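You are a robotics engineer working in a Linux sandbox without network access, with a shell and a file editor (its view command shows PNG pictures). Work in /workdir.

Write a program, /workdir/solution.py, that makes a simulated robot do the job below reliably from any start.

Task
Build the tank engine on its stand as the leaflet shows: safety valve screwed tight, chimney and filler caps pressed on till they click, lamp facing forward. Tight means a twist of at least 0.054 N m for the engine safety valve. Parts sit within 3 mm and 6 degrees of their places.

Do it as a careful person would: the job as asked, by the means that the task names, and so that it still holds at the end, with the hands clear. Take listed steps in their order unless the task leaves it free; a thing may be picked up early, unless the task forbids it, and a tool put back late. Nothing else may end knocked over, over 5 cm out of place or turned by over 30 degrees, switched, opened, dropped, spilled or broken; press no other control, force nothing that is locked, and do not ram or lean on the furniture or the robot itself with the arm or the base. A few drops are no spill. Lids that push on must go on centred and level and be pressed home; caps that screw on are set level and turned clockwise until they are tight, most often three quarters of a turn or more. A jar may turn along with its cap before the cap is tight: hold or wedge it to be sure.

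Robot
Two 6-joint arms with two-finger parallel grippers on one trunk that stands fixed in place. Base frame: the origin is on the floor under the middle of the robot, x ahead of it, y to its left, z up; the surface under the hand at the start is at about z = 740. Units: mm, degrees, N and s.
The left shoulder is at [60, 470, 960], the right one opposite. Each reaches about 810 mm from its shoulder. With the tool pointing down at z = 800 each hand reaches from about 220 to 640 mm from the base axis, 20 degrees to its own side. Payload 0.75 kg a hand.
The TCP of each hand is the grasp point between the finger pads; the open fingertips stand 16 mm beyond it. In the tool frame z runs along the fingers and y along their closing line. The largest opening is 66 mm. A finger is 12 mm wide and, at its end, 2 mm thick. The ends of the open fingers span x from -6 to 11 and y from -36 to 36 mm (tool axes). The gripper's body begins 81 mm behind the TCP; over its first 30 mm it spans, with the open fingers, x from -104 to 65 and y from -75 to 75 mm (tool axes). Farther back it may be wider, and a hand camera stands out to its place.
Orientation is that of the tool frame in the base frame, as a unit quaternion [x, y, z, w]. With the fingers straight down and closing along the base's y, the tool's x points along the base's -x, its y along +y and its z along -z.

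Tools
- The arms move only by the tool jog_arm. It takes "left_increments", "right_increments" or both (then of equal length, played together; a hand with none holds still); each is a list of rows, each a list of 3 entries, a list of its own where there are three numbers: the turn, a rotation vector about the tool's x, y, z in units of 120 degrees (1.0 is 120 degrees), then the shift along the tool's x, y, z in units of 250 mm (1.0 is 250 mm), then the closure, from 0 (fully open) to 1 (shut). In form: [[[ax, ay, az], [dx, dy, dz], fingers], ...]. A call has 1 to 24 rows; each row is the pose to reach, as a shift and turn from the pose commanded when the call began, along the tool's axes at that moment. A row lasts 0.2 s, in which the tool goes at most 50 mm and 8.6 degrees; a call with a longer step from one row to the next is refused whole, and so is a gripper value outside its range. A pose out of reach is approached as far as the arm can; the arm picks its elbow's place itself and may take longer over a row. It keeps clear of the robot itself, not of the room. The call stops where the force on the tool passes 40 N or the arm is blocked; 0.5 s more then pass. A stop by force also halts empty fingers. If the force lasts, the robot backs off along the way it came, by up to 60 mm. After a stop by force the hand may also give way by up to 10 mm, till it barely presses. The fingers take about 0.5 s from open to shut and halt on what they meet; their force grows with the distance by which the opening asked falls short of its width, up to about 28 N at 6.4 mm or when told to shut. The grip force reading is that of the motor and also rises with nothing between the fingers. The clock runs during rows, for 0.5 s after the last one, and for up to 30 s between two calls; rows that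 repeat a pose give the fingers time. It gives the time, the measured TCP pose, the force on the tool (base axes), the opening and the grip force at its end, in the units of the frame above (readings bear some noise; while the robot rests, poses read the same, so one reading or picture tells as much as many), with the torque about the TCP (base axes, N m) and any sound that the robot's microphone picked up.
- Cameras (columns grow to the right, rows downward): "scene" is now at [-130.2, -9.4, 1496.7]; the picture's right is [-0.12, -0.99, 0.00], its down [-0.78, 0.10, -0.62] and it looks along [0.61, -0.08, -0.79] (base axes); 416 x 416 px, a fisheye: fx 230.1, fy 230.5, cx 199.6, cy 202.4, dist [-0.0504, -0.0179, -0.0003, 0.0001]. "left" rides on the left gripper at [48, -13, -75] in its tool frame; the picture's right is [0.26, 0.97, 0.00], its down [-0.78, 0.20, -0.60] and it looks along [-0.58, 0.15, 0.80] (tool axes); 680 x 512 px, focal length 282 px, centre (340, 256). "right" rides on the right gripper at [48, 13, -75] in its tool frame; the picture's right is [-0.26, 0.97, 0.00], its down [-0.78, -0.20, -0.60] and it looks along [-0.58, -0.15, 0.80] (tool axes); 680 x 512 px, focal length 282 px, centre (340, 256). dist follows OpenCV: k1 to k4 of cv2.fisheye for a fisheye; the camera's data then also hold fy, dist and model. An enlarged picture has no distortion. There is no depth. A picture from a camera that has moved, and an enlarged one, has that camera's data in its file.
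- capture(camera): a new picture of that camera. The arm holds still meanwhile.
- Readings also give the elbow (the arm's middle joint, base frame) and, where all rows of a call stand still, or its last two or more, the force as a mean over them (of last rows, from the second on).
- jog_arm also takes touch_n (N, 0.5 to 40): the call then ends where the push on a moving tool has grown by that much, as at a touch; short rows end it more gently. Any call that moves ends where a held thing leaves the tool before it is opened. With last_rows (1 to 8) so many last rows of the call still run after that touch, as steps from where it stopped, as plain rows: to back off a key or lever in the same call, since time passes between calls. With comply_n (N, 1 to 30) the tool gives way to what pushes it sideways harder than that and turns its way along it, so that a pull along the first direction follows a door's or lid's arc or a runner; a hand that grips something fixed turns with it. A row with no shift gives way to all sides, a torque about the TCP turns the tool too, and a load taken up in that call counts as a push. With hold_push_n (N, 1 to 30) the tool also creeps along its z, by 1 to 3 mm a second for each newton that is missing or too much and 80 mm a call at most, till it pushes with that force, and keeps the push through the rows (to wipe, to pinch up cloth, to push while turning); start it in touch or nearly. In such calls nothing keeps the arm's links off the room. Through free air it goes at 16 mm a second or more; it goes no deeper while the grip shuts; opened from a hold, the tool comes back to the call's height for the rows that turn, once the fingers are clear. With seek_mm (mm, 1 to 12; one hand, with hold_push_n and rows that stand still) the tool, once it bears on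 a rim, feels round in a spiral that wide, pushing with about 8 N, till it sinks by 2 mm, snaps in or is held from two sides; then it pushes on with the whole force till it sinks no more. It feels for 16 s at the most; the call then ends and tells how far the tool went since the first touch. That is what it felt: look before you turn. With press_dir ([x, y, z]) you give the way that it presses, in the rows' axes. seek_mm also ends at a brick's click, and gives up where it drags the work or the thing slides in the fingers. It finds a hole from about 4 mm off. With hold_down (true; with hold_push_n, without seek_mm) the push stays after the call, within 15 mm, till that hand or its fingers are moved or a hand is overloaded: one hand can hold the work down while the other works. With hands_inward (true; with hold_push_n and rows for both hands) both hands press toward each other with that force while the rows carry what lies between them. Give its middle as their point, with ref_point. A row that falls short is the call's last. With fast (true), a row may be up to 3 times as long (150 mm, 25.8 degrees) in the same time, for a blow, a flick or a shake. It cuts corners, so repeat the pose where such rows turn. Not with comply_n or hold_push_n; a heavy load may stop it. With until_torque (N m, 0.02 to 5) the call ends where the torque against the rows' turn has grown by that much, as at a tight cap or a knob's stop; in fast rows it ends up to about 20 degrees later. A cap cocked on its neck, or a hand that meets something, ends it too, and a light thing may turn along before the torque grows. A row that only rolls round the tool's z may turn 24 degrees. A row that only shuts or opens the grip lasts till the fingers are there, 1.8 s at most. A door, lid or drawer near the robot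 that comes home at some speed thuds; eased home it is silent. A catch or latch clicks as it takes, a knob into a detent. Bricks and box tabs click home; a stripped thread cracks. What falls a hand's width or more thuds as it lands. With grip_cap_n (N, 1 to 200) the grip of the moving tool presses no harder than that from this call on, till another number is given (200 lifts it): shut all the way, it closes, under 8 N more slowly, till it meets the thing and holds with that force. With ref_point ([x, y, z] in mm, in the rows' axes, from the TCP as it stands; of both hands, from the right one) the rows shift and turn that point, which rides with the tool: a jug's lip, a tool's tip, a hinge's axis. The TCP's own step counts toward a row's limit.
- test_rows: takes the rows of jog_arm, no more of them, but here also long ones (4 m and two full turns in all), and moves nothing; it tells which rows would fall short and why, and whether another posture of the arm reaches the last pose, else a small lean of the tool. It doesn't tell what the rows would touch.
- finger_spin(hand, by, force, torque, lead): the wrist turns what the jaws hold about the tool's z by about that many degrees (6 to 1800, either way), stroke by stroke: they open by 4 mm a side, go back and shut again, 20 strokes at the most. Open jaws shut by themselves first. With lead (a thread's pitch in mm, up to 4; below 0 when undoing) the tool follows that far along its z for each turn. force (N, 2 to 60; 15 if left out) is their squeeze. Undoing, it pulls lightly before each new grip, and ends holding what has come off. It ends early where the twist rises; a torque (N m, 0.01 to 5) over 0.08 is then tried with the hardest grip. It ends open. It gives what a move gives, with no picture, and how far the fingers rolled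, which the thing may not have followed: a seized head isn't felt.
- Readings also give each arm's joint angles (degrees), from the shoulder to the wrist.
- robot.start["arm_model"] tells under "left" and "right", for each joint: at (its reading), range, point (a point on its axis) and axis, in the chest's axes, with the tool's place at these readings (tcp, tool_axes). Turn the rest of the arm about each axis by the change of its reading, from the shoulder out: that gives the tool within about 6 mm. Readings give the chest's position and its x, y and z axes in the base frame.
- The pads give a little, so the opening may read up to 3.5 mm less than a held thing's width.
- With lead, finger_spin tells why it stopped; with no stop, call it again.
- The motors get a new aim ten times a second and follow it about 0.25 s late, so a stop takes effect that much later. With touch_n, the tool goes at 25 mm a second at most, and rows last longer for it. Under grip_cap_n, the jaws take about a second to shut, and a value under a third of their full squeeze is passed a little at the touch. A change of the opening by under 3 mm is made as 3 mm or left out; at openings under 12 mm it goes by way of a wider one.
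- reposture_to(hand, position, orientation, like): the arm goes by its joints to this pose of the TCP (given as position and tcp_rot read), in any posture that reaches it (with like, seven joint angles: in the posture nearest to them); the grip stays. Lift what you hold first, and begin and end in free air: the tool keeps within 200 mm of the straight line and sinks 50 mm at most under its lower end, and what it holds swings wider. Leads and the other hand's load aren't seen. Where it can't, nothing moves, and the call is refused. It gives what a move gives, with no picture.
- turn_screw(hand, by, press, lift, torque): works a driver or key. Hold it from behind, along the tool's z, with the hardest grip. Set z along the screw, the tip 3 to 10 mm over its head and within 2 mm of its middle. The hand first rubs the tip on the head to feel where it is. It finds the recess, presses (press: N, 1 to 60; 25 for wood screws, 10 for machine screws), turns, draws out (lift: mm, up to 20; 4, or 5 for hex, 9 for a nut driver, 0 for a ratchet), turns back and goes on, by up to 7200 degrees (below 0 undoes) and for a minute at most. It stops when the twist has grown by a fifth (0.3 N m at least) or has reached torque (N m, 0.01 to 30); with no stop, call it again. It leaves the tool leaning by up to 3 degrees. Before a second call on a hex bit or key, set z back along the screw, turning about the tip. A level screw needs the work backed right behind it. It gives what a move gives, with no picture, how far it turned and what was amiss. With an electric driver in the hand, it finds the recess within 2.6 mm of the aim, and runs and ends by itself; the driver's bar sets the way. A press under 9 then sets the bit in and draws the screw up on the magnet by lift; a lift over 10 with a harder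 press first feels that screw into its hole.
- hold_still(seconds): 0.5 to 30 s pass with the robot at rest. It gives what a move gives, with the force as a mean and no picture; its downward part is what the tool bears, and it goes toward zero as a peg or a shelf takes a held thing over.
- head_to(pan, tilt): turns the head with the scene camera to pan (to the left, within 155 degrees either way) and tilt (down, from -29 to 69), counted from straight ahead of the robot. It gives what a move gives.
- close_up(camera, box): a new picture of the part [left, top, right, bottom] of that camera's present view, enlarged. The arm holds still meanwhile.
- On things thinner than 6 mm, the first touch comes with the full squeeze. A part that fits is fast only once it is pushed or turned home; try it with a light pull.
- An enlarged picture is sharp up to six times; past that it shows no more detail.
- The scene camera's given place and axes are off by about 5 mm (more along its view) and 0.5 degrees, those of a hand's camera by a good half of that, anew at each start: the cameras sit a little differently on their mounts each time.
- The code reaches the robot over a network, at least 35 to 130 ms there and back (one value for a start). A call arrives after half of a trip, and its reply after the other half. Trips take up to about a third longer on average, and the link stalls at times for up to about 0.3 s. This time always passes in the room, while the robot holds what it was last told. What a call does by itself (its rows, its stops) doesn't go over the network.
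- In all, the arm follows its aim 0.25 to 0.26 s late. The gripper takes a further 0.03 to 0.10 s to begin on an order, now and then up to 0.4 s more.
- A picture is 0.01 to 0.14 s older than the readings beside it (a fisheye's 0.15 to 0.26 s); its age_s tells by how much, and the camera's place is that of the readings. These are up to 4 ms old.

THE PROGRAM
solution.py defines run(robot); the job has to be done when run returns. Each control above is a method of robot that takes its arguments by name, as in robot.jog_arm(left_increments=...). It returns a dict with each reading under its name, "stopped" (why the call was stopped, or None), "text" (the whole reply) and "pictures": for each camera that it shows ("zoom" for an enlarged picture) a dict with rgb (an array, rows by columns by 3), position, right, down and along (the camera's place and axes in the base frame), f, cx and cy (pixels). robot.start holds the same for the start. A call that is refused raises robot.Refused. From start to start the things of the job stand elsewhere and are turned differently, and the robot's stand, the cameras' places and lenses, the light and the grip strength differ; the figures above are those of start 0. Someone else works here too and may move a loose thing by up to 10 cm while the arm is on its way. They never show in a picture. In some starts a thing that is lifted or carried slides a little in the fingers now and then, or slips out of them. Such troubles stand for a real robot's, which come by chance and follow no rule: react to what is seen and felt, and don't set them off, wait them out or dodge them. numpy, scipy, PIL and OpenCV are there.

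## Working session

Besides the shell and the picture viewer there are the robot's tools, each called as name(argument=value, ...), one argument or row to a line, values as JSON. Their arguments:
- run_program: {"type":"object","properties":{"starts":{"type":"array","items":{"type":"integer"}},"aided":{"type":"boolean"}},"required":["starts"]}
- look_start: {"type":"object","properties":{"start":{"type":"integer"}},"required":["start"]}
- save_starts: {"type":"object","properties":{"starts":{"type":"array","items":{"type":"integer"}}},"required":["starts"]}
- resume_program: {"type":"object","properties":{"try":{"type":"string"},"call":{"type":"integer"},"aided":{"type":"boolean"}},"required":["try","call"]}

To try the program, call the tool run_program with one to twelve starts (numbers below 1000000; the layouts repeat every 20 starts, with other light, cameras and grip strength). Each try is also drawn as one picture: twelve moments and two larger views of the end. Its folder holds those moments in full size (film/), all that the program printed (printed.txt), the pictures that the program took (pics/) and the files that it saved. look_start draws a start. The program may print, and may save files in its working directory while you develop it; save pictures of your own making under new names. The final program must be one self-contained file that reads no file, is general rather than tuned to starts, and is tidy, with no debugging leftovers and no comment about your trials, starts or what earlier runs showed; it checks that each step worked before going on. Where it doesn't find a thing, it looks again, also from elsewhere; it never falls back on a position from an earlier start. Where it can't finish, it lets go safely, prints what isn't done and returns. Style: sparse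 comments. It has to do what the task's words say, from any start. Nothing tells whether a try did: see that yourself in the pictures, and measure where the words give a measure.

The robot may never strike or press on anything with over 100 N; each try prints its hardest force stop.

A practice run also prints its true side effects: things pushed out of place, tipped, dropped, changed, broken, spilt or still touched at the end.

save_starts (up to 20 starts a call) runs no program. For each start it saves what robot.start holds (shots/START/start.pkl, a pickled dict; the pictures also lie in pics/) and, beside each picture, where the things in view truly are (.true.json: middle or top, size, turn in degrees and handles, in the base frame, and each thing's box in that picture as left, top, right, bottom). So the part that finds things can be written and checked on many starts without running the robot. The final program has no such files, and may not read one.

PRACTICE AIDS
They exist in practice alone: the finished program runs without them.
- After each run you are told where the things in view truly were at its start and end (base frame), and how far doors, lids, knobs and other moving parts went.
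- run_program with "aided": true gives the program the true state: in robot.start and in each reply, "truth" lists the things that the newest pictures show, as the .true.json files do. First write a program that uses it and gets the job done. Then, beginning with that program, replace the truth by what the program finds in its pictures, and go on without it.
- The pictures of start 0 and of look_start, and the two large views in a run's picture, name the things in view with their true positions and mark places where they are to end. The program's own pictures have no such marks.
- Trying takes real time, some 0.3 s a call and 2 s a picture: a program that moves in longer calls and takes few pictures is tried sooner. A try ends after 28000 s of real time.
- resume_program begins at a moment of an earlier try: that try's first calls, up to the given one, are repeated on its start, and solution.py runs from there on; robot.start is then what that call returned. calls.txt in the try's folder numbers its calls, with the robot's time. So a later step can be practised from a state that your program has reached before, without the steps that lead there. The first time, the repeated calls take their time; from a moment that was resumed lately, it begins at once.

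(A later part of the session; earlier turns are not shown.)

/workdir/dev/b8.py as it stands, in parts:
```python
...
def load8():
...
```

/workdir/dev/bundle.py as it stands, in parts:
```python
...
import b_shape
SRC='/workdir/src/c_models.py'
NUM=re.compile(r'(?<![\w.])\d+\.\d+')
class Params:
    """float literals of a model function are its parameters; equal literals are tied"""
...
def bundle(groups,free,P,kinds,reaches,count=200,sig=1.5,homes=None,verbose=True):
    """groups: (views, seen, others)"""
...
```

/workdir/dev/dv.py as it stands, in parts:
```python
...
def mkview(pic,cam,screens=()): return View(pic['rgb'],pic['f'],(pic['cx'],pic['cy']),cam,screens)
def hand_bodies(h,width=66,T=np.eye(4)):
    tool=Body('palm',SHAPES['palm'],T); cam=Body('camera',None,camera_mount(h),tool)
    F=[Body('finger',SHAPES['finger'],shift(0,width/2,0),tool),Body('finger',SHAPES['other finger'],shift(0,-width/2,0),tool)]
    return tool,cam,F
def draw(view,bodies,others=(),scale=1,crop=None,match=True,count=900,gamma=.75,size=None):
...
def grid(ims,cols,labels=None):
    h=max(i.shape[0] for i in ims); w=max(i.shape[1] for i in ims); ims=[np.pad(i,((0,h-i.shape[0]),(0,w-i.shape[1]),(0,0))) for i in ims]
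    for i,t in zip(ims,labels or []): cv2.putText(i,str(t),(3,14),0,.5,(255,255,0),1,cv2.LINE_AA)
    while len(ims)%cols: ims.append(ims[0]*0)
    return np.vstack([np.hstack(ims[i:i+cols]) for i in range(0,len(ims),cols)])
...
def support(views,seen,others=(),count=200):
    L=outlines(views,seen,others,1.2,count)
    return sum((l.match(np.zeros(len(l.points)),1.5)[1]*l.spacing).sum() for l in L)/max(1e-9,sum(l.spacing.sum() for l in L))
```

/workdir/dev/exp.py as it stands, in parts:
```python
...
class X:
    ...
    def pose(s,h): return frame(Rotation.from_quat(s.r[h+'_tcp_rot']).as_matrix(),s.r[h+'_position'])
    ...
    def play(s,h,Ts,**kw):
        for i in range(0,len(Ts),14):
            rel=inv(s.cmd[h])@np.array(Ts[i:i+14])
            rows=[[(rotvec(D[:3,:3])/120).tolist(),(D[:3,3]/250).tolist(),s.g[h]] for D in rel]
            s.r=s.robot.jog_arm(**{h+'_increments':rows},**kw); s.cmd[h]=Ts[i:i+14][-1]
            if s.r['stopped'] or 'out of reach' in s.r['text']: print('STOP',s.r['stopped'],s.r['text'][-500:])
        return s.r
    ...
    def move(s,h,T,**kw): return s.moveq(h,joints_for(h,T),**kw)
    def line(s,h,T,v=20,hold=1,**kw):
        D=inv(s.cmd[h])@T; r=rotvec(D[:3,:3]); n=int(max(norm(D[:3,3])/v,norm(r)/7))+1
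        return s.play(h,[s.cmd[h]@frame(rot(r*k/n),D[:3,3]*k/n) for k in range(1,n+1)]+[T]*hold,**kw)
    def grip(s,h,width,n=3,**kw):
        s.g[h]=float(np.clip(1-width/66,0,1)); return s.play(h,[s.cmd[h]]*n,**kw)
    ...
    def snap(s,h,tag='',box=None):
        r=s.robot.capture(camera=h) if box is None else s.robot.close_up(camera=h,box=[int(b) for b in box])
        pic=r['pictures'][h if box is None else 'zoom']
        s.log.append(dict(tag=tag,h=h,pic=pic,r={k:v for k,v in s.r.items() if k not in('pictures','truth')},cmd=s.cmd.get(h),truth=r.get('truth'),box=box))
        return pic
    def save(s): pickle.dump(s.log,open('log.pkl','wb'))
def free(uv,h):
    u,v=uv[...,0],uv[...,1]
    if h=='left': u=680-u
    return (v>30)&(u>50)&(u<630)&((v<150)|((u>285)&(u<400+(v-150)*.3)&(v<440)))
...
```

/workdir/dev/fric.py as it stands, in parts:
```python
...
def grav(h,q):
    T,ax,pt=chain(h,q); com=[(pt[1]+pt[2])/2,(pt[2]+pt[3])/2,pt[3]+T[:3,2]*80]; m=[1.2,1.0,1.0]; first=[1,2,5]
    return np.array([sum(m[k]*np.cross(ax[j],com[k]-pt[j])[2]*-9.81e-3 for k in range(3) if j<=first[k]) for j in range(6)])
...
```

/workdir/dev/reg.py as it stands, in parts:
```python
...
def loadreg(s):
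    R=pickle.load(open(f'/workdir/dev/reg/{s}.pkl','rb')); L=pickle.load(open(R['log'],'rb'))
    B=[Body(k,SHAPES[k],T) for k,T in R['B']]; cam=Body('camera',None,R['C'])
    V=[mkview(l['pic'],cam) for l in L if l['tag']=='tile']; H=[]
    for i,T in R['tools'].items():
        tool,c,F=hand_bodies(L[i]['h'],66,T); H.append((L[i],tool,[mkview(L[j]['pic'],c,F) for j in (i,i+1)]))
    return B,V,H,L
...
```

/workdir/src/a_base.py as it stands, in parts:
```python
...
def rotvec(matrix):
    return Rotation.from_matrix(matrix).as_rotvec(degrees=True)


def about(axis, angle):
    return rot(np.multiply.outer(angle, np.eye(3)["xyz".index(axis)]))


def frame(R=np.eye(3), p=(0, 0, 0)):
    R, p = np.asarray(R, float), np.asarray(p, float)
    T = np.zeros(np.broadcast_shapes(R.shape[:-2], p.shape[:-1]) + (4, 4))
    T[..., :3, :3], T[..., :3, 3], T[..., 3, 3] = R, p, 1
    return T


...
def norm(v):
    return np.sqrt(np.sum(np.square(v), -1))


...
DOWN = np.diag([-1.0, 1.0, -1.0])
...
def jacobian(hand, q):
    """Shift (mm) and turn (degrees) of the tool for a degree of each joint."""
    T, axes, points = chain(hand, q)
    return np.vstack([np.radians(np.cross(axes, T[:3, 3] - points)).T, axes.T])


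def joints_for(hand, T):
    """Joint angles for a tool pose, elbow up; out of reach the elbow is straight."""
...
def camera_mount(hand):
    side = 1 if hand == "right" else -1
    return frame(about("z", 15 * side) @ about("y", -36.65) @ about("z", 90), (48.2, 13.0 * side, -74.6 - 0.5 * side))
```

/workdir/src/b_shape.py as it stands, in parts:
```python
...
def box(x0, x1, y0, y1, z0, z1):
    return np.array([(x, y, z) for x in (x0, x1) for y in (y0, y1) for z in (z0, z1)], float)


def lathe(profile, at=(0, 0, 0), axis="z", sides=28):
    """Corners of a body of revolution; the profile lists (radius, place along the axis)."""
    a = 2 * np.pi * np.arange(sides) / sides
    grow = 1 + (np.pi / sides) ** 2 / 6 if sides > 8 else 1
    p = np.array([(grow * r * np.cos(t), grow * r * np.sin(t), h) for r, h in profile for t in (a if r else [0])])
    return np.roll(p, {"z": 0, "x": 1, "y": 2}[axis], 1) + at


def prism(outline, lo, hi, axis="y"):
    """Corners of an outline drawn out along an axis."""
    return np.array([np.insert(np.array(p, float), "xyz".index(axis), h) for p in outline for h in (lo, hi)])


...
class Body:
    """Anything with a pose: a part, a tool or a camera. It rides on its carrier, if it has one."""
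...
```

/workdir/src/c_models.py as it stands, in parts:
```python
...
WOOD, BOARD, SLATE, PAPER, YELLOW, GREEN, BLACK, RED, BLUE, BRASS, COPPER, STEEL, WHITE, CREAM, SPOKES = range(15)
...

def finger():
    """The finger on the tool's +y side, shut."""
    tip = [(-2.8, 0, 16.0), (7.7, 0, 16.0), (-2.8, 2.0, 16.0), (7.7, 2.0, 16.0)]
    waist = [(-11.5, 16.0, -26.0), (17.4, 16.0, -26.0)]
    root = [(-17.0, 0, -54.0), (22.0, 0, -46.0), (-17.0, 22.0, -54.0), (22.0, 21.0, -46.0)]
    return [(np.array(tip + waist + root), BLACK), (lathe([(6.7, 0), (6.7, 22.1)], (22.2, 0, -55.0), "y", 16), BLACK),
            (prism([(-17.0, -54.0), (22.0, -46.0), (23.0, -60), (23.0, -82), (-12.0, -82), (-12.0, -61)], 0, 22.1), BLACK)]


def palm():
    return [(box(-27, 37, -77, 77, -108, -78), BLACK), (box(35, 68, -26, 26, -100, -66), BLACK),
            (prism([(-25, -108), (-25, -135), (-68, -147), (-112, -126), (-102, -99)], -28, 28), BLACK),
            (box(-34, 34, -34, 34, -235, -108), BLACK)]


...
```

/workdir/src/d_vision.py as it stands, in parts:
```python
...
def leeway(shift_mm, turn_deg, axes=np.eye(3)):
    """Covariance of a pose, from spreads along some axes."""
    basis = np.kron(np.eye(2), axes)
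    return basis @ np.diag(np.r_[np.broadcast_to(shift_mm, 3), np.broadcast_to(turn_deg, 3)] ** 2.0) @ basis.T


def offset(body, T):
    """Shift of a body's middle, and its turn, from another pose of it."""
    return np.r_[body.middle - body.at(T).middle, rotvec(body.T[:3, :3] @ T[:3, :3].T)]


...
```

```bash
cd /workdir && cat > solution.py <<'E'
import sys; sys.path.insert(0,'/workdir/dev')
from exp import *
def run(robot):
    x=X(robot); h='right'
    def show(tag):
        T=x.pose(h); print('%-8s'%tag,'pos',T[:3,3].round(1),'read-cmd',(T-x.cmd[h])[:3,3].round(1),'dq',joints_for(h,T)-joints_for(h,x.cmd[h]),'F',x.r.get(h+'_mean force'),x.r[h+'_ft_torque'])
    try:
        x.grip(h,0,4)
        for tilt in (0,35):
            R=about('y',-tilt)@DOWN; p=np.array([490,-465,749.])-R[:,2]*16
            x.move(h,frame(R,p+[0,0,130]),zmin=880); print('q',joints_for(h,frame(R,p)))
            x.line(h,frame(R,p+[0,0,20]),hold=3); show('above'); x.snap(h,'above')
            for d in (10,5,0,-5,-10,-15,-20,-30,-40,-50,-60):
                x.line(h,frame(R,p+[0,0,d]),v=5,hold=3); show(d)
                if d in(-10,-30,-60): x.snap(h,str(d))
                if norm(np.array(x.r[h+'_mean force']))>27: break
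            x.line(h,frame(R,p+[0,0,30]),hold=3); show('up')
            c=x.cmd[h]; x.line(h,frame(R,p+[0,0,-30]),v=5,touch_n=3); show('touch'); x.cmd[h]=x.pose(h); x.line(h,x.cmd[h],hold=3); show('same')
            x.line(h,frame(R,p+[0,0,30]),hold=3); show('up'); x.line(h,frame(R,p+[0,0,5]),hold=3); show('down')
            x.play(h,[x.cmd[h]]*12,hold_push_n=15,press_dir=(R.T@[0,0,-1]).tolist()); show('push'); print(x.r['text'][-300:])
            x.line(h,x.cmd[h],hold=3); show('same'); x.line(h,frame(R,p+[0,0,40]),hold=3); show('up')
    finally: x.save()
E
```

```text
(no output)
```

run_program(
  starts=[0],
  aided=true,
)

```text
start 0: the program ran to its end; ended at 69 s after 45 calls; force stops 1, the hardest at 40 N; side effects: none; picture: runs/016_start0/film.png
truly, at the start (base frame, mm): wheelset middle [385.0, 136.0, 771.0], turned -90.0 degrees; wheelset middle [321.0, -2.0, 765.0], turned -65.0 degrees; engine chassis middle [400.0, -178.0, 770.0], turned -94.0 degrees; side tank middle [449.0, 44.0, 767.0], turned 57.0 degrees; side tank middle [485.0, 161.0, 767.0], turned 134.0 degrees; smokebox middle [623.0, -64.0, 784.0], turned 78.0 degrees; engine boiler middle [635.0, 210.0, 779.0], turned 43.0 degrees; gas tank middle [602.0, -607.0, 753.0], turned 178.0 degrees; engine cab middle [585.0, -380.0, 791.0], turned -94.0 degrees; coal bunker middle [429.0, -582.0, 749.0], turned 82.0 degrees; cab roof middle [331.0, -453.0, 761.0], turned 179.0 degrees; steam dome middle [532.0, -557.0, 762.0], turned -95.0 degrees; sand dome middle [368.0, -346.0, 760.0], turned -92.0 degrees; head lamp middle [613.0, -113.0, 761.0], turned 154.0 degrees; footplate toolbox middle [398.0, -414.0, 758.0], turned -180.0 degrees; engine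 safety valve middle [665.0, 92.0, 748.0], turned -167.0 degrees
truly, at the end (base frame, mm): wheelset middle [385.0, 136.0, 771.0], turned -90.0 degrees; wheelset middle [323.0, -5.0, 765.0], turned -63.0 degrees; engine chassis middle [400.0, -178.0, 770.0], turned -94.0 degrees; side tank middle [449.0, 44.0, 767.0], turned 57.0 degrees; side tank middle [485.0, 161.0, 767.0], turned 134.0 degrees; smokebox middle [624.0, -64.0, 784.0], turned 78.0 degrees; engine boiler middle [635.0, 210.0, 779.0], turned 42.0 degrees; gas tank middle [602.0, -607.0, 753.0], turned 178.0 degrees; engine cab middle [585.0, -380.0, 791.0], turned -94.0 degrees; coal bunker middle [429.0, -582.0, 749.0], turned 82.0 degrees; cab roof middle [331.0, -453.0, 761.0], turned 179.0 degrees; steam dome middle [532.0, -557.0, 762.0], turned -95.0 degrees; head lamp middle [613.0, -113.0, 761.0], turned 154.0 degrees; engine safety valve middle [665.0, 92.0, 748.0], turned -167.0 degrees; engine chimney middle [654.0, -211.0, 755.0], turned 29.0 degrees; tank engine board middle [485.0, -180.0, 750.0], turned -90.0 degrees
ool got , 0.02]
right_width: 0.0
right_grip_force: 21.6
right_joint angles: [0.6, 13.6, 0.0, 130.0, -2.4, 0.7, 2.8]
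right_elbow: [187.9, -468.9, 1237.9]
right joints allow a turn about the tool's z of: [210.0, -230.0]
chest position: [-0.2, -0.0, 959.9]
chest axes: [[1.0, 0.0, 0.0], [0.0, 1.0, 0.0], [0.0, 0.0, 1.0]]
head pan, tilt: [-7.0, 52.0]
stopped in row 4 (right hand): the force on the tool changed by as much as was asked; the commanded pose now lies on the row's line, as far along as the tool got
touch    pos [ 483.3 -465.4  834.1] read-cmd [  2.5  -0.4 102. ] dq [  -0.31  -19.03    0.94  177.95  -16.03 -178.3 ] F None [0.0, -0.21, 0.02]
same     pos [ 481.2 -464.6  832.9] read-cmd [-2.1  0.8 -1.2] dq [ 0.15 -0.05  0.1  -3.8   0.54  3.93] F [1.13, 0.06, -3.26] [-0.02, -0.18, 0.07]
up       pos [ 483.5 -466.1  803.2] read-cmd [ 2.7 -1.1 11.1] dq [ 0.05 -1.72 -0.04  5.24 -0.81 -5.08] F [1.18, -0.14, 2.88] [-0.05, -0.11, -0.04]
down     pos [ 481.1 -465.1  775.3] read-cmd [ 0.3 -0.1  8.2] dq [ 0.15 -1.53  0.25  2.27 -0.99 -2.09] F [-1.78, -0.01, 3.46] [0.02, 0.22, -0.01]
STOP stopped in row 6 (right hand): the force on the tool passed its limit at 40 N (the readings are from after the stop); the commanded pose is now the measured one t angles: [1.0, 26.9, 0.0, 130.4, 2.7, -13.5, -2.1]
right_elbow: [248.8, -467.0, 1201.0]
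right joints allow a turn about the tool's z of: [180.0, -170.0]
chest position: [-0.2, 0.1, 959.9]
chest axes: [[1.0, 0.0001, 0.0001], [-0.0001, 1.0, -0.0001], [-0.0001, 0.0001, 1.0]]
head pan, tilt: [-7.0, 52.0]
stops so far: 1, the hardest at 40 N
stopped in row 6 (right hand): the force on the tool passed its limit at 40 N (the readings are from after the stop); the commanded pose is now the measured one
push     pos [ 482.6 -465.   762.6] read-cmd [ 1.8  0.  -4.5] dq [ 0.03  1.23  0.2  -0.24  2.65  0.02] F [-7.09, 0.06, 8.25] [-0.04, -0.23, -0.03]
 [[1.0, 0.0001, 0.0001], [-0.0001, 1.0, -0.0001], [-0.0001, 0.0001, 1.0]]
head pan, tilt: [-7.0, 52.0]
stops so far: 1, the hardest at 40 N
stopped in row 6 (right hand): the force on the tool passed its limit at 40 N (the readings are from after the stop); the commanded pose is now the measured one
same     pos [ 482.6 -464.9  762.8] read-cmd [ 1.8  0.1 -4.3] dq [ 0.24  1.17  0.14  1.57  2.44 -1.43] F [-0.52, 0.46, 1.09] [0.05, 0.09, 0.06]
up       pos [ 479.3 -465.   790.7] read-cmd [ -1.5   0.  -11.4] dq [ 0.34  2.01  0.49  2.93  2.84 -2.52] F [5.74, -0.14, -5.54] [-0.02, -0.2, 0.02]
```

```bash
cd /workdir && grep -E "^(q |above|-?[0-9]+ |up|touch|same|down|push|STOP)" runs/016_start0/printed.txt | cut -c1-170
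```

```text
q [  0.67  33.94 100.78   0.    45.28   0.67]
above    pos [ 494.1 -462.7  790.4] read-cmd [4.1 2.3 5.4] dq [ 0.19 -0.31 -0.77  0.3   0.62  0.  ] F [2.58, 0.23, 2.95] [-0.06, 0.23, 0.02]
10       pos [ 493.8 -462.9  781. ] read-cmd [3.8 2.1 6. ] dq [ 0.12 -0.4  -0.77  0.46  0.83 -0.31] F [-0.04, 0.44, 2.73] [-0.08, 0.22, 0.03]
5        pos [ 494.2 -462.9  776.4] read-cmd [4.2 2.1 6.4] dq [ 0.12 -0.47 -0.76  0.46  0.76 -0.32] F [2.55, 0.05, 2.77] [-0.05, 0.22, 0.02]
0        pos [ 493.7 -463.   770.6] read-cmd [3.7 2.  5.6] dq [ 0.1  -0.39 -0.7   0.47  0.75 -0.22] F [0.23, 0.24, 2.75] [-0.04, 0.2, -0.02]
-5       pos [ 494.  -463.2  766.5] read-cmd [4.  1.8 6.5] dq [ 0.08 -0.54 -0.66  0.47  0.73 -0.26] F [2.39, 0.03, 2.88] [-0.03, 0.18, 0.02]
-10      pos [ 493.9 -463.5  764.8] read-cmd [3.9 1.5 9.8] dq [ 0.04 -1.   -0.62  0.48  1.15 -0.3 ] F [-5.22, -1.07, 12.29] [-0.05, 0.37, 0.01]
-15      pos [ 494.1 -463.5  764.6] read-cmd [ 4.1  1.5 14.6] dq [ 0.04 -1.68 -0.54  0.48  1.64 -0.3 ] F [-10.01, -1.12, 20.97] [-0.03, 0.48, 0.03]
-20      pos [ 494.3 -463.6  764.5] read-cmd [ 4.3  1.4 19.5] dq [ 0.02 -2.32 -0.55  0.48  2.3  -0.31] F [-15.44, -0.94, 29.82] [-0.03, 0.68, 0.0]
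up       pos [ 486.4 -462.9  784.4] read-cmd [ -3.6   2.1 -10.6] dq [ 0.12  1.54 -0.24  0.48  0.18 -0.2 ] F [2.13, -0.26, -4.28] [-0.02, 0.15, 0.04]
STOP stopped in row 6 (right hand): the force on the tool changed by as much as was asked; the commanded pose now lies on the row's line, as far along as the tool got  -0
touch    pos [ 492.1 -463.4  779.6] read-cmd [ 2.1  1.6 44.6] dq [ 0.05 -5.74 -0.37  0.47  6.   -0.26] F None [0.04, -0.22, -0.03]
same     pos [ 492.4 -463.3  779.8] read-cmd [0.3 0.1 0.2] dq [ 0.01 -0.04  0.02 -0.   -0.1   0.01] F [-1.68, -0.18, -1.47] [-0.01, -0.13, -0.02]
up       pos [ 490.1 -464.   789.4] read-cmd [ 0.1  1.  -5.6] dq [ 0.08  0.87 -0.24  0.16 -0.29 -0.25] F [6.73, 0.29, -4.08] [0.03, -0.1, 0.0]
down     pos [ 496.7 -464.1  780.5] read-cmd [ 6.7  0.9 10.5] dq [ 0.06 -1.19 -0.4   0.13 -0.02 -0.14] F [1.93, 0.1, 3.07] [0.0, 0.16, -0.04]
push     pos [ 497.1 -464.4  765.1] read-cmd [ 7.1  0.6 -4.9] dq [ 0.08  0.8  -0.28 -0.03 -2.24 -0.02] F [-4.08, -0.38, 15.55] [-0.01, 0.14, 0.02]
same     pos [ 497.1 -464.4  765.2] read-cmd [ 7.1  0.6 -4.8] dq [ 0.08  0.79 -0.28 -0.03 -2.23 -0.02] F [-1.52, -0.55, 14.27] [0.02, 0.18, 0.01]
up       pos [ 489.5 -464.3  779.9] read-cmd [ -0.5   0.7 -25.1] dq [ 0.09  3.18  0.31  0.01 -3.15 -0.03] F [5.48, -0.21, -4.66] [-0.04, -0.2, 0.01]
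q [   0.94   26.7   130.06 -177.37   11.77  178.19]
STOP None , 0.16, -0.03]
above    pos [ 485.7 -466.2  840.8] read-cmd [ 4.9 -1.2 58.7] dq [  -0.41  -10.02   -0.59  174.74   -7.48 -174.91] F None [-0.01, 0.16, -0.03]
10       pos [ 485.7 -464.7  829.6] read-cmd [ 4.9  0.3 57.5] dq [  -0.25  -10.03   -0.26  353.82   -8.82 -354.05] F [2.08, 0.12, 3.42] [0.01, 0.2, -0.03]
5        pos [ 485.9 -464.4  823.7] read-cmd [ 5.1  0.6 56.6] dq [-0.1  -9.94 -0.1   1.29 -8.57 -1.32] F [2.18, -0.56, 3.53] [-0.02, 0.2, 0.04]
0        pos [ 485.6 -464.3  818.3] read-cmd [ 4.8  0.7 56.2] dq [-0.01 -9.99  0.09  3.19 -8.53 -3.19] F [0.52, -0.62, 3.35] [0.01, 0.22, 0.02]
-5       pos [ 485.8 -464.1  813.9] read-cmd [ 5.   0.9 56.8] dq [ -0.12 -10.16   0.23  -1.73  -8.57   1.35] F [0.94, 0.38, 3.55] [0.02, 0.22, 0.01]
-10      pos [ 485.6 -463.8  808.3] read-cmd [ 4.8  1.2 56.2] dq [ -0.04 -10.16   0.47  -0.81  -8.33   0.6 ] F [-0.16, -0.67, 3.16] [0.0, 0.18, 0.03]
-15      pos [ 485.6 -463.8  803. ] read-cmd [ 4.8  1.2 55.9] dq [ -0.04 -10.17   0.66  -0.92  -8.15   0.71] F [0.04, -0.22, 3.41] [0.02, 0.25, 0.0]
-20      pos [ 485.2 -464.2  798. ] read-cmd [ 4.4  0.8 55.9] dq [ -0.04 -10.3    0.85  -0.08  -8.23   0.2 ] F [-0.44, -0.52, 3.32] [0.0, 0.22, 0.02]
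-30      pos [ 485.1 -463.9  787.7] read-cmd [ 4.3  1.1 55.6] dq [ -0.06 -10.37   1.25  -1.07  -7.91   0.83] F [-0.45, 0.47, 3.49] [-0.03, 0.17, 0.0]
-40      pos [ 483.6 -464.3  776.3] read-cmd [ 2.8  0.7 54.2] dq [ -0.08 -10.38   1.74  -0.77  -7.76   0.73] F [-3.43, 0.21, 3.6] [0.02, 0.19, 0.0]
-50      pos [ 482.5 -464.3  765.9] read-cmd [ 1.7  0.7 53.8] dq [  -0.08  -10.49    2.25   -0.78   -7.5  -359.26] F [-4.94, -0.21, 4.18] [0.0, 0.19, 0.02]
-60      pos [ 484.9 -464.3  762.5] read-cmd [ 4.1  0.7 60.4] dq [ -0.01 -11.53   2.67  -0.09  -7.38   0.08] F [-14.49, -0.26, 18.38] [0.0, 0.33, -0.01]
up       pos [ 479.5 -463.5  834.7] read-cmd [-1.3  1.5 42.6] dq [  -0.07   -7.84   -0.46  176.42   -4.18 -176.69] F [2.55, 0.34, -5.29] [-0.03, -0.21, 0.01]
STOP stopped in row 4 (right hand): the force on the tool changed by as much as was asked; the commanded pose now lies on the row's line, as far along as the tool got , 0
touch    pos [ 483.3 -465.4  834.1] read-cmd [  2.5  -0.4 102. ] dq [  -0.31  -19.03    0.94  177.95  -16.03 -178.3 ] F None [0.0, -0.21, 0.02]
same     pos [ 481.2 -464.6  832.9] read-cmd [-2.1  0.8 -1.2] dq [ 0.15 -0.05  0.1  -3.8   0.54  3.93] F [1.13, 0.06, -3.26] [-0.02, -0.18, 0.07]
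up       pos [ 483.5 -466.1  803.2] read-cmd [ 2.7 -1.1 11.1] dq [ 0.05 -1.72 -0.04  5.24 -0.81 -5.08] F [1.18, -0.14, 2.88] [-0.05, -0.11, -0.04]
down     pos [ 481.1 -465.1  775.3] read-cmd [ 0.3 -0.1  8.2] dq [ 0.15 -1.53  0.25  2.27 -0.99 -2.09] F [-1.78, -0.01, 3.46] [0.02, 0.22, -0.01]
STOP stopped in row 6 (right hand): the force on the tool passed its limit at 40 N (the readings are from after the stop); the commanded pose is now the measured one t an
push     pos [ 482.6 -465.   762.6] read-cmd [ 1.8  0.  -4.5] dq [ 0.03  1.23  0.2  -0.24  2.65  0.02] F [-7.09, 0.06, 8.25] [-0.04, -0.23, -0.03]
same     pos [ 482.6 -464.9  762.8] read-cmd [ 1.8  0.1 -4.3] dq [ 0.24  1.17  0.14  1.57  2.44 -1.43] F [-0.52, 0.46, 1.09] [0.05, 0.09, 0.06]
up       pos [ 479.3 -465.   790.7] read-cmd [ -1.5   0.  -11.4] dq [ 0.34  2.01  0.49  2.93  2.84 -2.52] F [5.74, -0.14, -5.54] [-0.02, -0.2, 0.02]
```

```bash
cd /workdir
cat > /tmp/t.py <<'E'
import sys; sys.path.insert(0,'/workdir/dev')
from fric import *
from b8 import *
B,bench,G,V,scene,store=load8()
def d6(A,Bm): return np.r_[A[:3,3]-Bm[:3,3],rotvec(A[:3,:3]@Bm[:3,:3].T)]
for h in HANDS:
    gs=[g for g in G.values() if g['h']==h and support(g['views'],g['seen'])>.55]
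    Tr=[g['read'] for g in gs]; Tt=[g['tool'].T for g in gs]; Q=np.array([joints_for(h,T) for T in Tr]); Gv=np.array([grav(h,q) for q in Q])
    Qc=np.array([joints_for(h,g['l']['cmd']) for g in gs]); dirn=Q-Qc; dirn=np.tanh((dirn-np.median(dirn,0))/np.array([.1,.4,.2,.2,.2,.2]))
    y=np.array([d6(a,b) for a,b in zip(Tt,Tr)]); print(h,len(gs),'mean',y.mean(0),'sd',y.std(0))
    def design(i,which):
        J=jacobian(h,Q[i]); R=Tr[i][:3,:3]; cols={}
        cols['off']=J; cols['grav']=(J*Gv[i])[:,1:5]; cols['play']=J*dirn[i]
        c=R@camera_mount(h)[:3,3]; M=np.kron(np.eye(2),R); M[:3,3:]=np.radians(np.cross(R.T,-c)).T; cols['mount']=M
        Bm=np.eye(6); Bm[:3,3:]=np.radians(np.cross(np.eye(3),Tr[i][:3,3]-SHOULDER[h])).T; cols['base']=Bm
        cols['gain']=J*(Q[i]-Q.mean(0))/57
        cols['sq']=J*((Q[i]-Q.mean(0))/57)**2
        cols['rot']=np.eye(6)[:,3:]
        return np.hstack([cols[w] for w in which])
    W=np.array([1,1,1,3,3,3.])
    for which in (['off','mount'],['off','mount','rot'],['off','mount','base'],['off','mount','grav'],['off','mount','play'],['off','mount','gain'],['off','mount','grav','play','base'],['off','mount','rot','grav','play','base','gain']):
        A=np.vstack([design(i,which)*W[:,None] for i in range(len(gs))]); b=(y*W).ravel()
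        p=np.linalg.solve(A.T@A+np.eye(A.shape[1])*.05,A.T@b); res=(b-A@p).reshape(-1,6)/W
        print(' ',which,res.std(0)); print('      ',p.round(1))
E
python3 /tmp/t.py
```

```text
left 20 mean [-0.98  0.48  5.47 -3.09 -0.17  2.16] sd [4.18 3.73 3.55 0.65 1.16 1.  ]
  ['off', 'mount'] [1.57 2.12 0.71 0.2  0.19 0.13]
       [ 0.7 -0.7  1.3 -3.1 -2.3 -0.5  1.1 -1.7 -4.9 -0.  -0.2  0.6]
  ['off', 'mount', 'rot'] [1.38 2.06 0.76 0.24 0.16 0.09]
       [ 0.7 -0.4  1.  -2.9 -1.9 -0.2  0.6 -1.  -6.4  0.2 -0.   0.6 -0.5 -0.6  0.6]
  ['off', 'mount', 'base'] [0.27 0.22 0.21 0.04 0.05 0.06]
       [ 0.5  0.1 -0.1 -3.  -2.1 -0.2  1.  -0.9 -2.7  0.1 -0.   0.4 -7.7  1.3  0.6 -0.1 -0.   0.5]
  ['off', 'mount', 'grav'] [1.05 1.8  0.92 0.26 0.27 0.13]
       [ 0.7 -1.  -1.1 -3.1 -2.5 -0.5  1.1 -1.6 -3.1 -0.  -0.2  0.6 -0.   0.7  1.2 -1. ]
  ['off', 'mount', 'play'] [1.33 2.16 0.72 0.19 0.2  0.16]
       [ 0.7 -0.7  1.4 -3.  -2.4 -0.6  0.9 -1.6 -4.8 -0.  -0.2  0.6  0.   0.   0.  -0.2 -0.1  0.1]
  ['off', 'mount', 'gain'] [0.76 0.98 0.58 0.25 0.3  0.25]
       [ 0.7 -1.6  2.1 -3.  -2.5 -0.4  1.2 -1.4 -1.1 -0.  -0.2  0.5  0.6 -0.4 -0.9 -0.5 -0.4  0. ]
  ['off', 'mount', 'grav', 'play', 'base'] [0.25 0.2  0.15 0.03 0.04 0.05]
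       [ 0.5  0.2 -0.4 -3.  -2.1 -0.2  1.  -0.9 -2.6  0.1 -0.   0.4 -0.   0.1  0.2 -0.1 -0.  -0.   0.  -0.   0.   0.  -7.5  1.3  0.8 -0.1 -0.1  0.5]
  ['off', 'mount', 'rot', 'grav', 'play', 'base', 'gain'] [0.22 0.22 0.15 0.03 0.03 0.04]
       [ 0.5  0.2  0.5 -3.  -2.1 -0.1  1.  -0.9 -2.8  0.1 -0.   0.4 -0.2 -0.2  0.2 -0.  -0.1  0.2 -0.1  0.  -0.   0.   0.   0.   0.  -6.5  0.9  2.   0.   0.1  0.5  0.1 -0.1 -0.2  0.  -0.1  0. ]
right 43 mean [-2.41 -0.36  0.81  2.71 -1.08 -1.6 ] sd [3.73 4.18 3.05 0.89 1.28 0.89]
  ['off', 'mount'] [2.03 2.45 1.14 0.15 0.19 0.2 ]
       [-0.7 -0.7  1.5  2.4 -2.6 -0.1  2.5  0.2 -3.3 -0.3 -0.4  0.3]
  ['off', 'mount', 'rot'] [1.87 2.5  1.1  0.27 0.17 0.05]
       [-0.6 -0.5  1.4  2.2 -2.3 -0.1  1.8  0.  -4.9 -0.3 -0.1  0.2  0.5 -0.8 -0.2]
  ['off', 'mount', 'base'] [0.25 0.24 0.25 0.04 0.06 0.04]
       [-0.4  0.3 -0.1  2.4 -2.2 -0.1  1.4 -0.  -2.1 -0.3 -0.1  0.2 -7.9 -2.2 -0.8  0.2 -0.2 -0.4]
  ['off', 'mount', 'grav'] [1.54 2.46 1.31 0.25 0.26 0.16]
       [-0.7 -1.3 -0.2  2.4 -2.7 -0.1  2.4  0.3 -1.9 -0.3 -0.4  0.2  0.   0.5  1.  -0.4]
  ['off', 'mount', 'play'] [1.92 2.09 1.24 0.26 0.24 0.19]
       [-0.7 -0.7  1.5  2.4 -2.6 -0.1  2.4  0.1 -3.3 -0.3 -0.5  0.3 -0.  -0.  -0.  -0.4 -0.1 -0.1]
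  ['off', 'mount', 'gain'] [1.17 0.93 1.05 0.24 0.26 0.36]
       [-0.8 -1.3  1.9  2.4 -2.5 -0.1  2.1  0.1  0.1 -0.3 -0.3  0.2  0.8 -0.2 -0.8 -0.5 -0.4  0.1]
  ['off', 'mount', 'grav', 'play', 'base'] [0.25 0.23 0.19 0.05 0.06 0.04]
       [-0.4  0.3 -0.3  2.3 -2.2 -0.1  1.5 -0.  -2.  -0.3 -0.1  0.2 -0.   0.1  0.1 -0.1 -0.  -0.  -0.   0.   0.  -0.  -7.8 -2.2 -0.7  0.2 -0.2 -0.4]
  ['off', 'mount', 'rot', 'grav', 'play', 'base', 'gain'] [0.24 0.23 0.18 0.05 0.06 0.04]
       [-0.4  0.4 -0.3  2.3 -2.2 -0.1  1.5 -0.  -2.  -0.3 -0.1  0.2  0.  -0.1 -0.  -0.   0.   0.2  0.1 -0.  -0.  -0.  -0.   0.  -0.  -7.7 -2.2 -0.3  0.2 -0.2 -0.4  0.   0.1  0.   0.1  0.1 -0. ]
```

```bash
cd /workdir
cat > /tmp/t.py <<'E'
import sys; sys.path.insert(0,'/workdir/dev')
from reg import *
B,V,H,L=loadreg(1); ims=[]
for l in L:
    if l['tag'] in('w66','w20') :
        tool,cam,F=hand_bodies(l['h'],l['r'][l['h']+'_width']); v=mkview(l['pic'],cam); ims.append(draw(v,F,gamma=.5)); print(l['r'][l['h']+'_width'])
save(grid(ims,2))
E
python3 /tmp/t.py
```

```text
65.9
65.9
20.0
20.0
```

View /workdir/v/a.png

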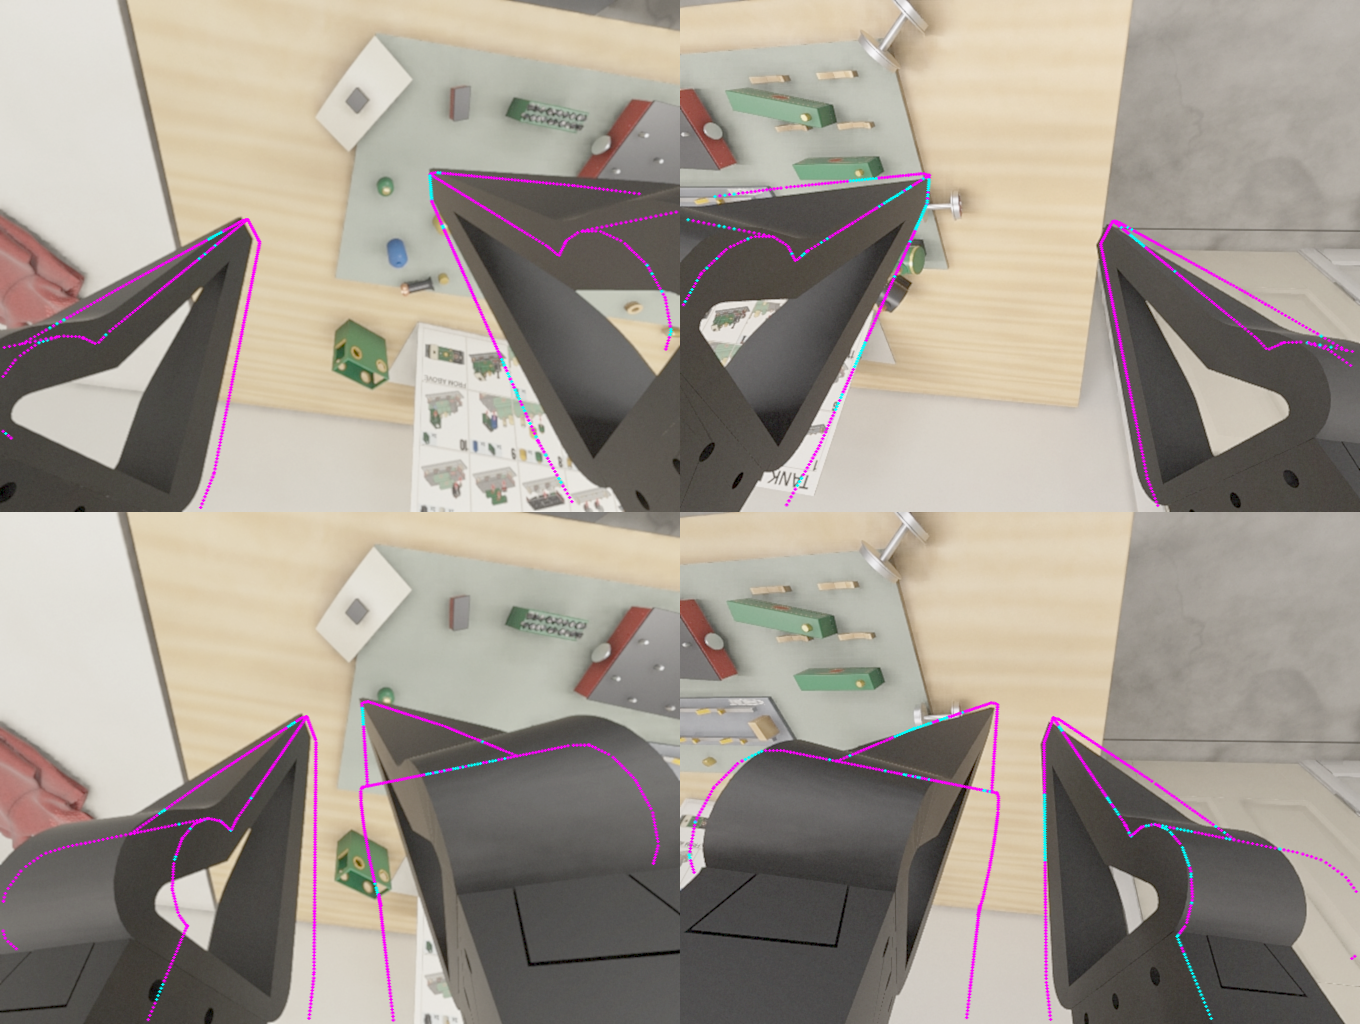

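```bash
cd /workdir && python3 - <<'E'
s=open('src/c_models.py').read()
a=s.index('def finger():'); b=s.index('def palm():')
s=s[:a]+'''def finger():
    """The finger on the tool's +y side, shut."""
    levels = [(16.0, -2.8, 7.7, 0.0, 2.0), (-26, -11.5, 17.4, 1.5, 14.0), (-48, -17.0, 22.0, 3.0, 19.0)]
    rings = [box(x0, x1, y0, y1, z, z) for z, x0, x1, y0, y1 in levels]
    return [(np.vstack(rings[:2]), BLACK), (np.vstack(rings[1:]), BLACK),
            (lathe([(6.7, 3.5), (6.7, 20.0)], (22.2, 0, -55.0), "y", 24), BLACK),
            (prism([(-17.0, -48), (22.0, -48), (23.0, -60), (23.0, -82), (-12.0, -82), (-17.0, -56)], 3.5, 20.0), BLACK)]


'''+s[b:]
open('src/c_models.py','w').write(s)
E
cat > dev/fing.py <<'E'
import sys; sys.path.insert(0,'/workdir/dev')
from bundle import *
groups=[]; free={}
for s in range(0,20,2):
    log=sorted(glob.glob(f'/workdir/runs/01[012]_start{s}/log.pkl'))[-1]; L=pickle.load(open(log,'rb'))
    for h in HANDS:
        cam=Body('camera',None,camera_mount(h)); free[cam]=leeway(1.5,.25)
        for l in L:
            if l['h']==h and l['tag'][0]=='w':
                F=hand_bodies(h,l['r'][h+'_width'])[2]; groups.append(([mkview(l['pic'],cam)],F,[]))
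P=Params(); homes={c:c.local for c in free}
bundle(groups,free,P,['finger'],eval(sys.argv[1]),count=150,sig=2,homes=homes)
o=np.array([offset(c,homes[c]) for c in free]); print(o[::2].mean(0),o[1::2].mean(0),o.std(0))
print(np.round([support(v,F) for v,F,_ in groups[:20]],2))
save(grid([draw(groups[i][0][0],groups[i][1],gamma=.5) for i in (10,11,17,19)],2))
pickle.dump(P.val,open('/tmp/val.pkl','wb'))
E
python3 dev/fing.py "(3,3,2,2,1.5,1,1,.6)"; cat dev/setnum.py
```

```text
reach 3 support 0.405
reach 3 support 0.543
reach 2 support 0.582
reach 2 support 0.607
reach 1.5 support 0.607
reach 1 support 0.624
reach 1 support 0.626
reach 0.6 support 0.639
finger: 16.0>14.56 2.8>1.84? 7.7>8.20? 0.0>0.07 2.0>1.45 11.5>15.77? 17.4>16.24? 1.5>3.91 14.0>19.65 17.0>24.75? 22.0>20.53? 3.0>6.52 19.0>29.28 6.7>8.83 3.5>6.56 20.0>25.24 22.2>18.88? 55.0>52.31 23.0>19.44? 12.0>5.70?
[ 0.83 -0.25 -2.92  0.25  0.12  0.36] [-0.05 -0.07 -2.19 -0.3  -0.05 -0.36] [2.01 1.71 2.84 0.32 0.24 0.41]
[0.75 0.76 0.73 0.65 0.5  0.78 0.76 0.73 0.73 0.43 0.8  0.75 0.72 0.67 0.5  0.77 0.74 0.73 0.71 0.42]
import sys,re; sys.path.insert(0,'/workdir/dev')
from bundle import *
def setnum(changes):
    P=Params(); src=P.src
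    for k,ch in changes.items():
        new=NUM.sub(lambda m:str(ch.get(m.group(0),m.group(0))),P.block[k])
        if k=='chassis':
            a,b=P.block[k].split('def chassis'); c,d=new.split('def chassis'); src=src.replace(a,c).replace(b,d)
        else: src=src.replace(P.block[k],new)
    open(SRC,'w').write(src)
```

View /workdir/v/a.png

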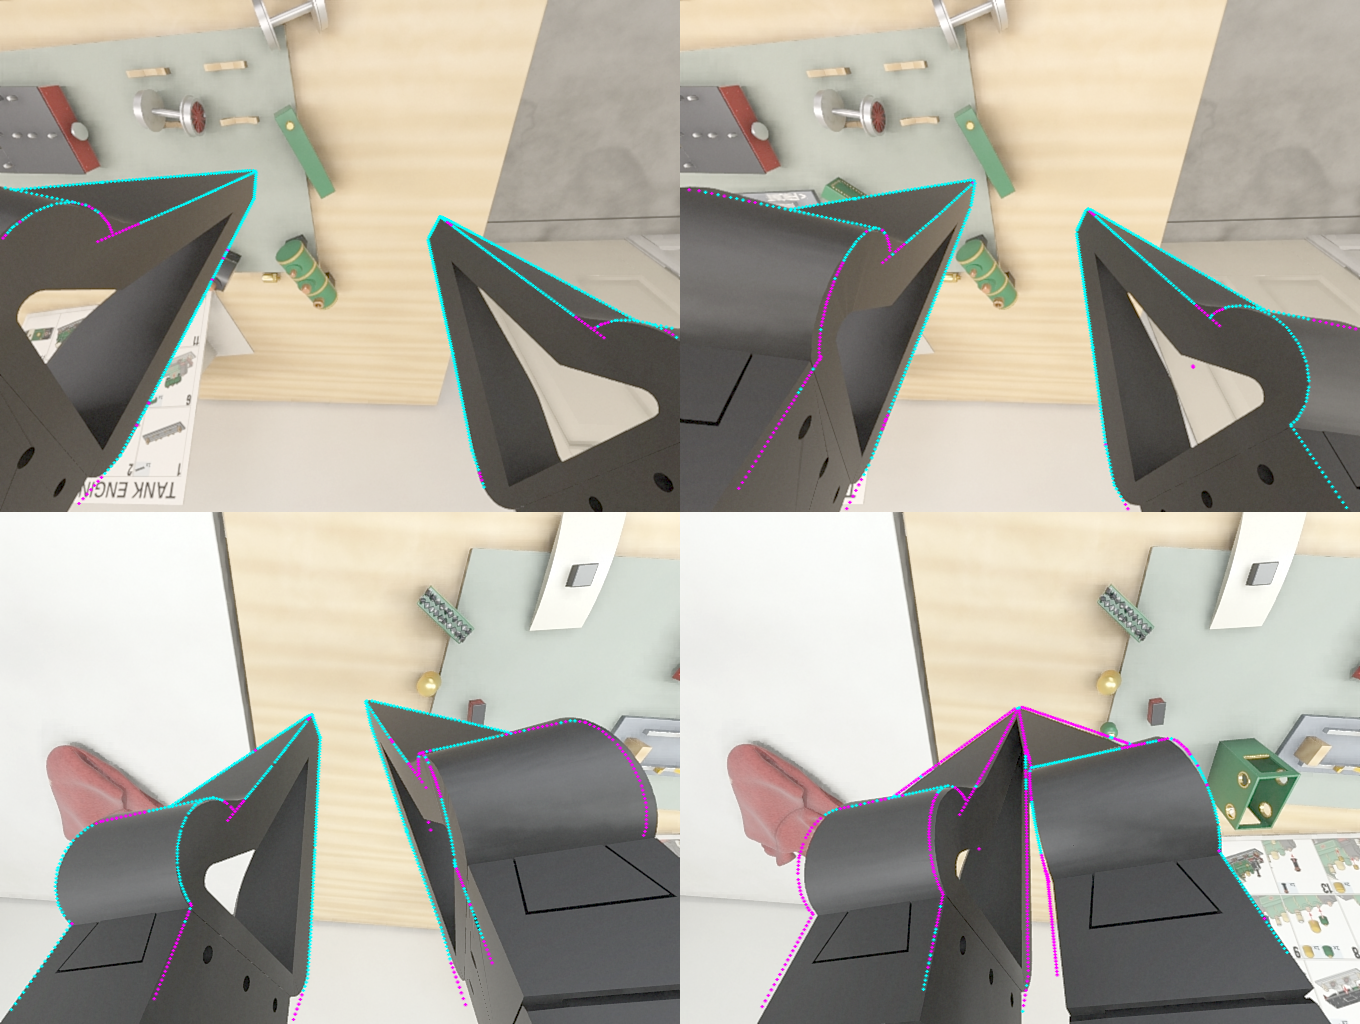

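```bash
cd /workdir && python3 - <<'E'
s=open('src/c_models.py').read()
a=s.index('def finger():'); b=s.index('def palm():')
s=s[:a]+'''def finger():
    """The finger on the tool's +y side, shut."""
    levels = [(16.7, -2.2, 7.8, 0.0, 1.4), (-24, -16.1, 15.9, 3.9, 19.6), (-46, -25.0, 20.2, 6.5, 29.3)]
    rings = [box(x0, x1, y0, y1, z, z) for z, x0, x1, y0, y1 in levels]
    return [(np.vstack(rings[:2]), BLACK), (np.vstack(rings[1:]), BLACK),
            (lathe([(8.8, 6.6), (8.8, 25.2)], (18.5, 0, -50.0), "y", 24), BLACK),
            (prism([(-25.0, -46), (19.1, -46), (19.1, -80), (-6.0, -80)], 6.6, 25.2), BLACK)]


'''+s[b:]
open('src/c_models.py','w').write(s)
E
sed -i "s/range(0,20,2)/range(20)/; s/l\['tag'\]\[0\]=='w'/l['tag'] in('w66','w40','w20','w8')/; s/leeway(1.5,.25)/leeway(2,.25)/; s/(10,11,17,19)/(10,11,12,15)/; s/pickle.load(open(log,'rb'))/[l for l in pickle.load(open(log,'rb')) if l['tag'][0]=='w']/" dev/fing.py; python3 dev/fing.py "(3,3,2,1.5,1,1,.6,.6)"
```

```text
reach 3 support 0.577
reach 3 support 0.564
reach 2 support 0.559
reach 1.5 support 0.590
reach 1 support 0.602
reach 1 support 0.602
reach 0.6 support 0.603
reach 0.6 support 0.603
finger: 16.7>18.77 2.2>1.16? 7.8>8.86? 0.0>0.07 1.4>1.60 16.1>16.17? 15.9>17.11? 3.9>4.16 19.6>20.83 25.0>26.63? 20.2>21.13? 6.5>7.39 29.3>30.45 8.8>9.36 6.6>7.67 25.2>26.55 18.5>18.02? 50.0>47.39 19.1>19.62? 6.0>24.30?
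[ 0.58 -0.26  1.33  0.13  0.24  0.36] [ 0.2  -0.42  1.95 -0.22  0.2  -0.3 ] [2.21 1.61 2.62 0.26 0.23 0.4 ]
[0.59 0.61 0.65 0.7  0.6  0.62 0.65 0.73 0.61 0.62 0.66 0.73 0.58 0.6  0.65 0.69 0.59 0.62 0.65 0.66]
```

```bash
cd /workdir && python3 - <<'E'
s=open('src/c_models.py').read()
a=s.index('def finger():'); b=s.index('def palm():')
s=s[:a]+'''def finger():
    """The finger on the tool's +y side, shut."""
    levels = [(17.0, -2.2, 7.8, 0.05, 1.45), (-23.5, -16.2, 15.8, 3.9, 19.65), (-45.5, -25.1, 20.1, 6.5, 29.3)]
    rings = [box(x0, x1, y0, y1, z, z) for z, x0, x1, y0, y1 in levels]
    base = [(-25.1, -45.5), (20.1, -45.5), (19.0, -57.5), (19.0, -80), (-6.1, -80), (-25.1, -53.5)]
    return [(np.vstack(rings[:2]), BLACK), (np.vstack(rings[1:]), BLACK),
            (lathe([(8.8, 6.6), (8.8, 25.2)], (18.5, 0, -49.8), "y", 24), BLACK), (prism(base, 6.6, 25.2), BLACK)]


'''+s[b:]
open('src/c_models.py','w').write(s)
E
sed -i "s/sig=2/sig=.02/" dev/fing.py; python3 dev/fing.py "(4,3,2,1.5,1,.6)"
```

```text
reach 4 support 0.655
reach 3 support 0.561
reach 2 support 0.547
reach 1.5 support 0.559
reach 1 support 0.581
reach 0.6 support 0.584
finger: 0.05>0.07 15.8>15.84 3.9>3.88 45.5>45.48 20.1>20.10 6.5>6.58 8.8>8.82 6.6>6.96 25.2>25.64 18.5>18.37 49.8>49.81
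[-0.08  0.15 -0.52  0.36  0.1   0.45] [-0.48 -0.84  0.27 -0.43 -0.   -0.43] [2.21 1.67 2.63 0.44 0.19 0.48]
[0.58 0.63 0.65 0.66 0.61 0.62 0.65 0.72 0.59 0.6  0.62 0.71 0.59 0.6  0.63 0.64 0.61 0.65 0.63 0.64]
```

```bash
cd /workdir && sed -i "s/(10,11,12,15)/(0,2,5,6)/" dev/fing.py; python3 dev/fing.py "(4,3,3,2,2,1.5,1.5,1,1,.6)" | tail -4
```

```text
reach 0.6 support 0.591
finger: 0.05>0.07 15.8>15.83 3.9>3.88 45.5>45.48 20.1>20.11 6.5>6.58 8.8>8.80 6.6>6.94 25.2>25.61 18.5>18.38 49.8>49.80
[ 0.08  0.18 -0.36  0.36  0.11  0.44] [-0.51 -0.86  0.29 -0.43  0.01 -0.44] [2.37 1.71 2.6  0.43 0.19 0.48]
[0.57 0.63 0.64 0.66 0.61 0.63 0.63 0.71 0.59 0.61 0.63 0.72 0.58 0.62 0.64 0.67 0.59 0.63 0.65 0.63]
```

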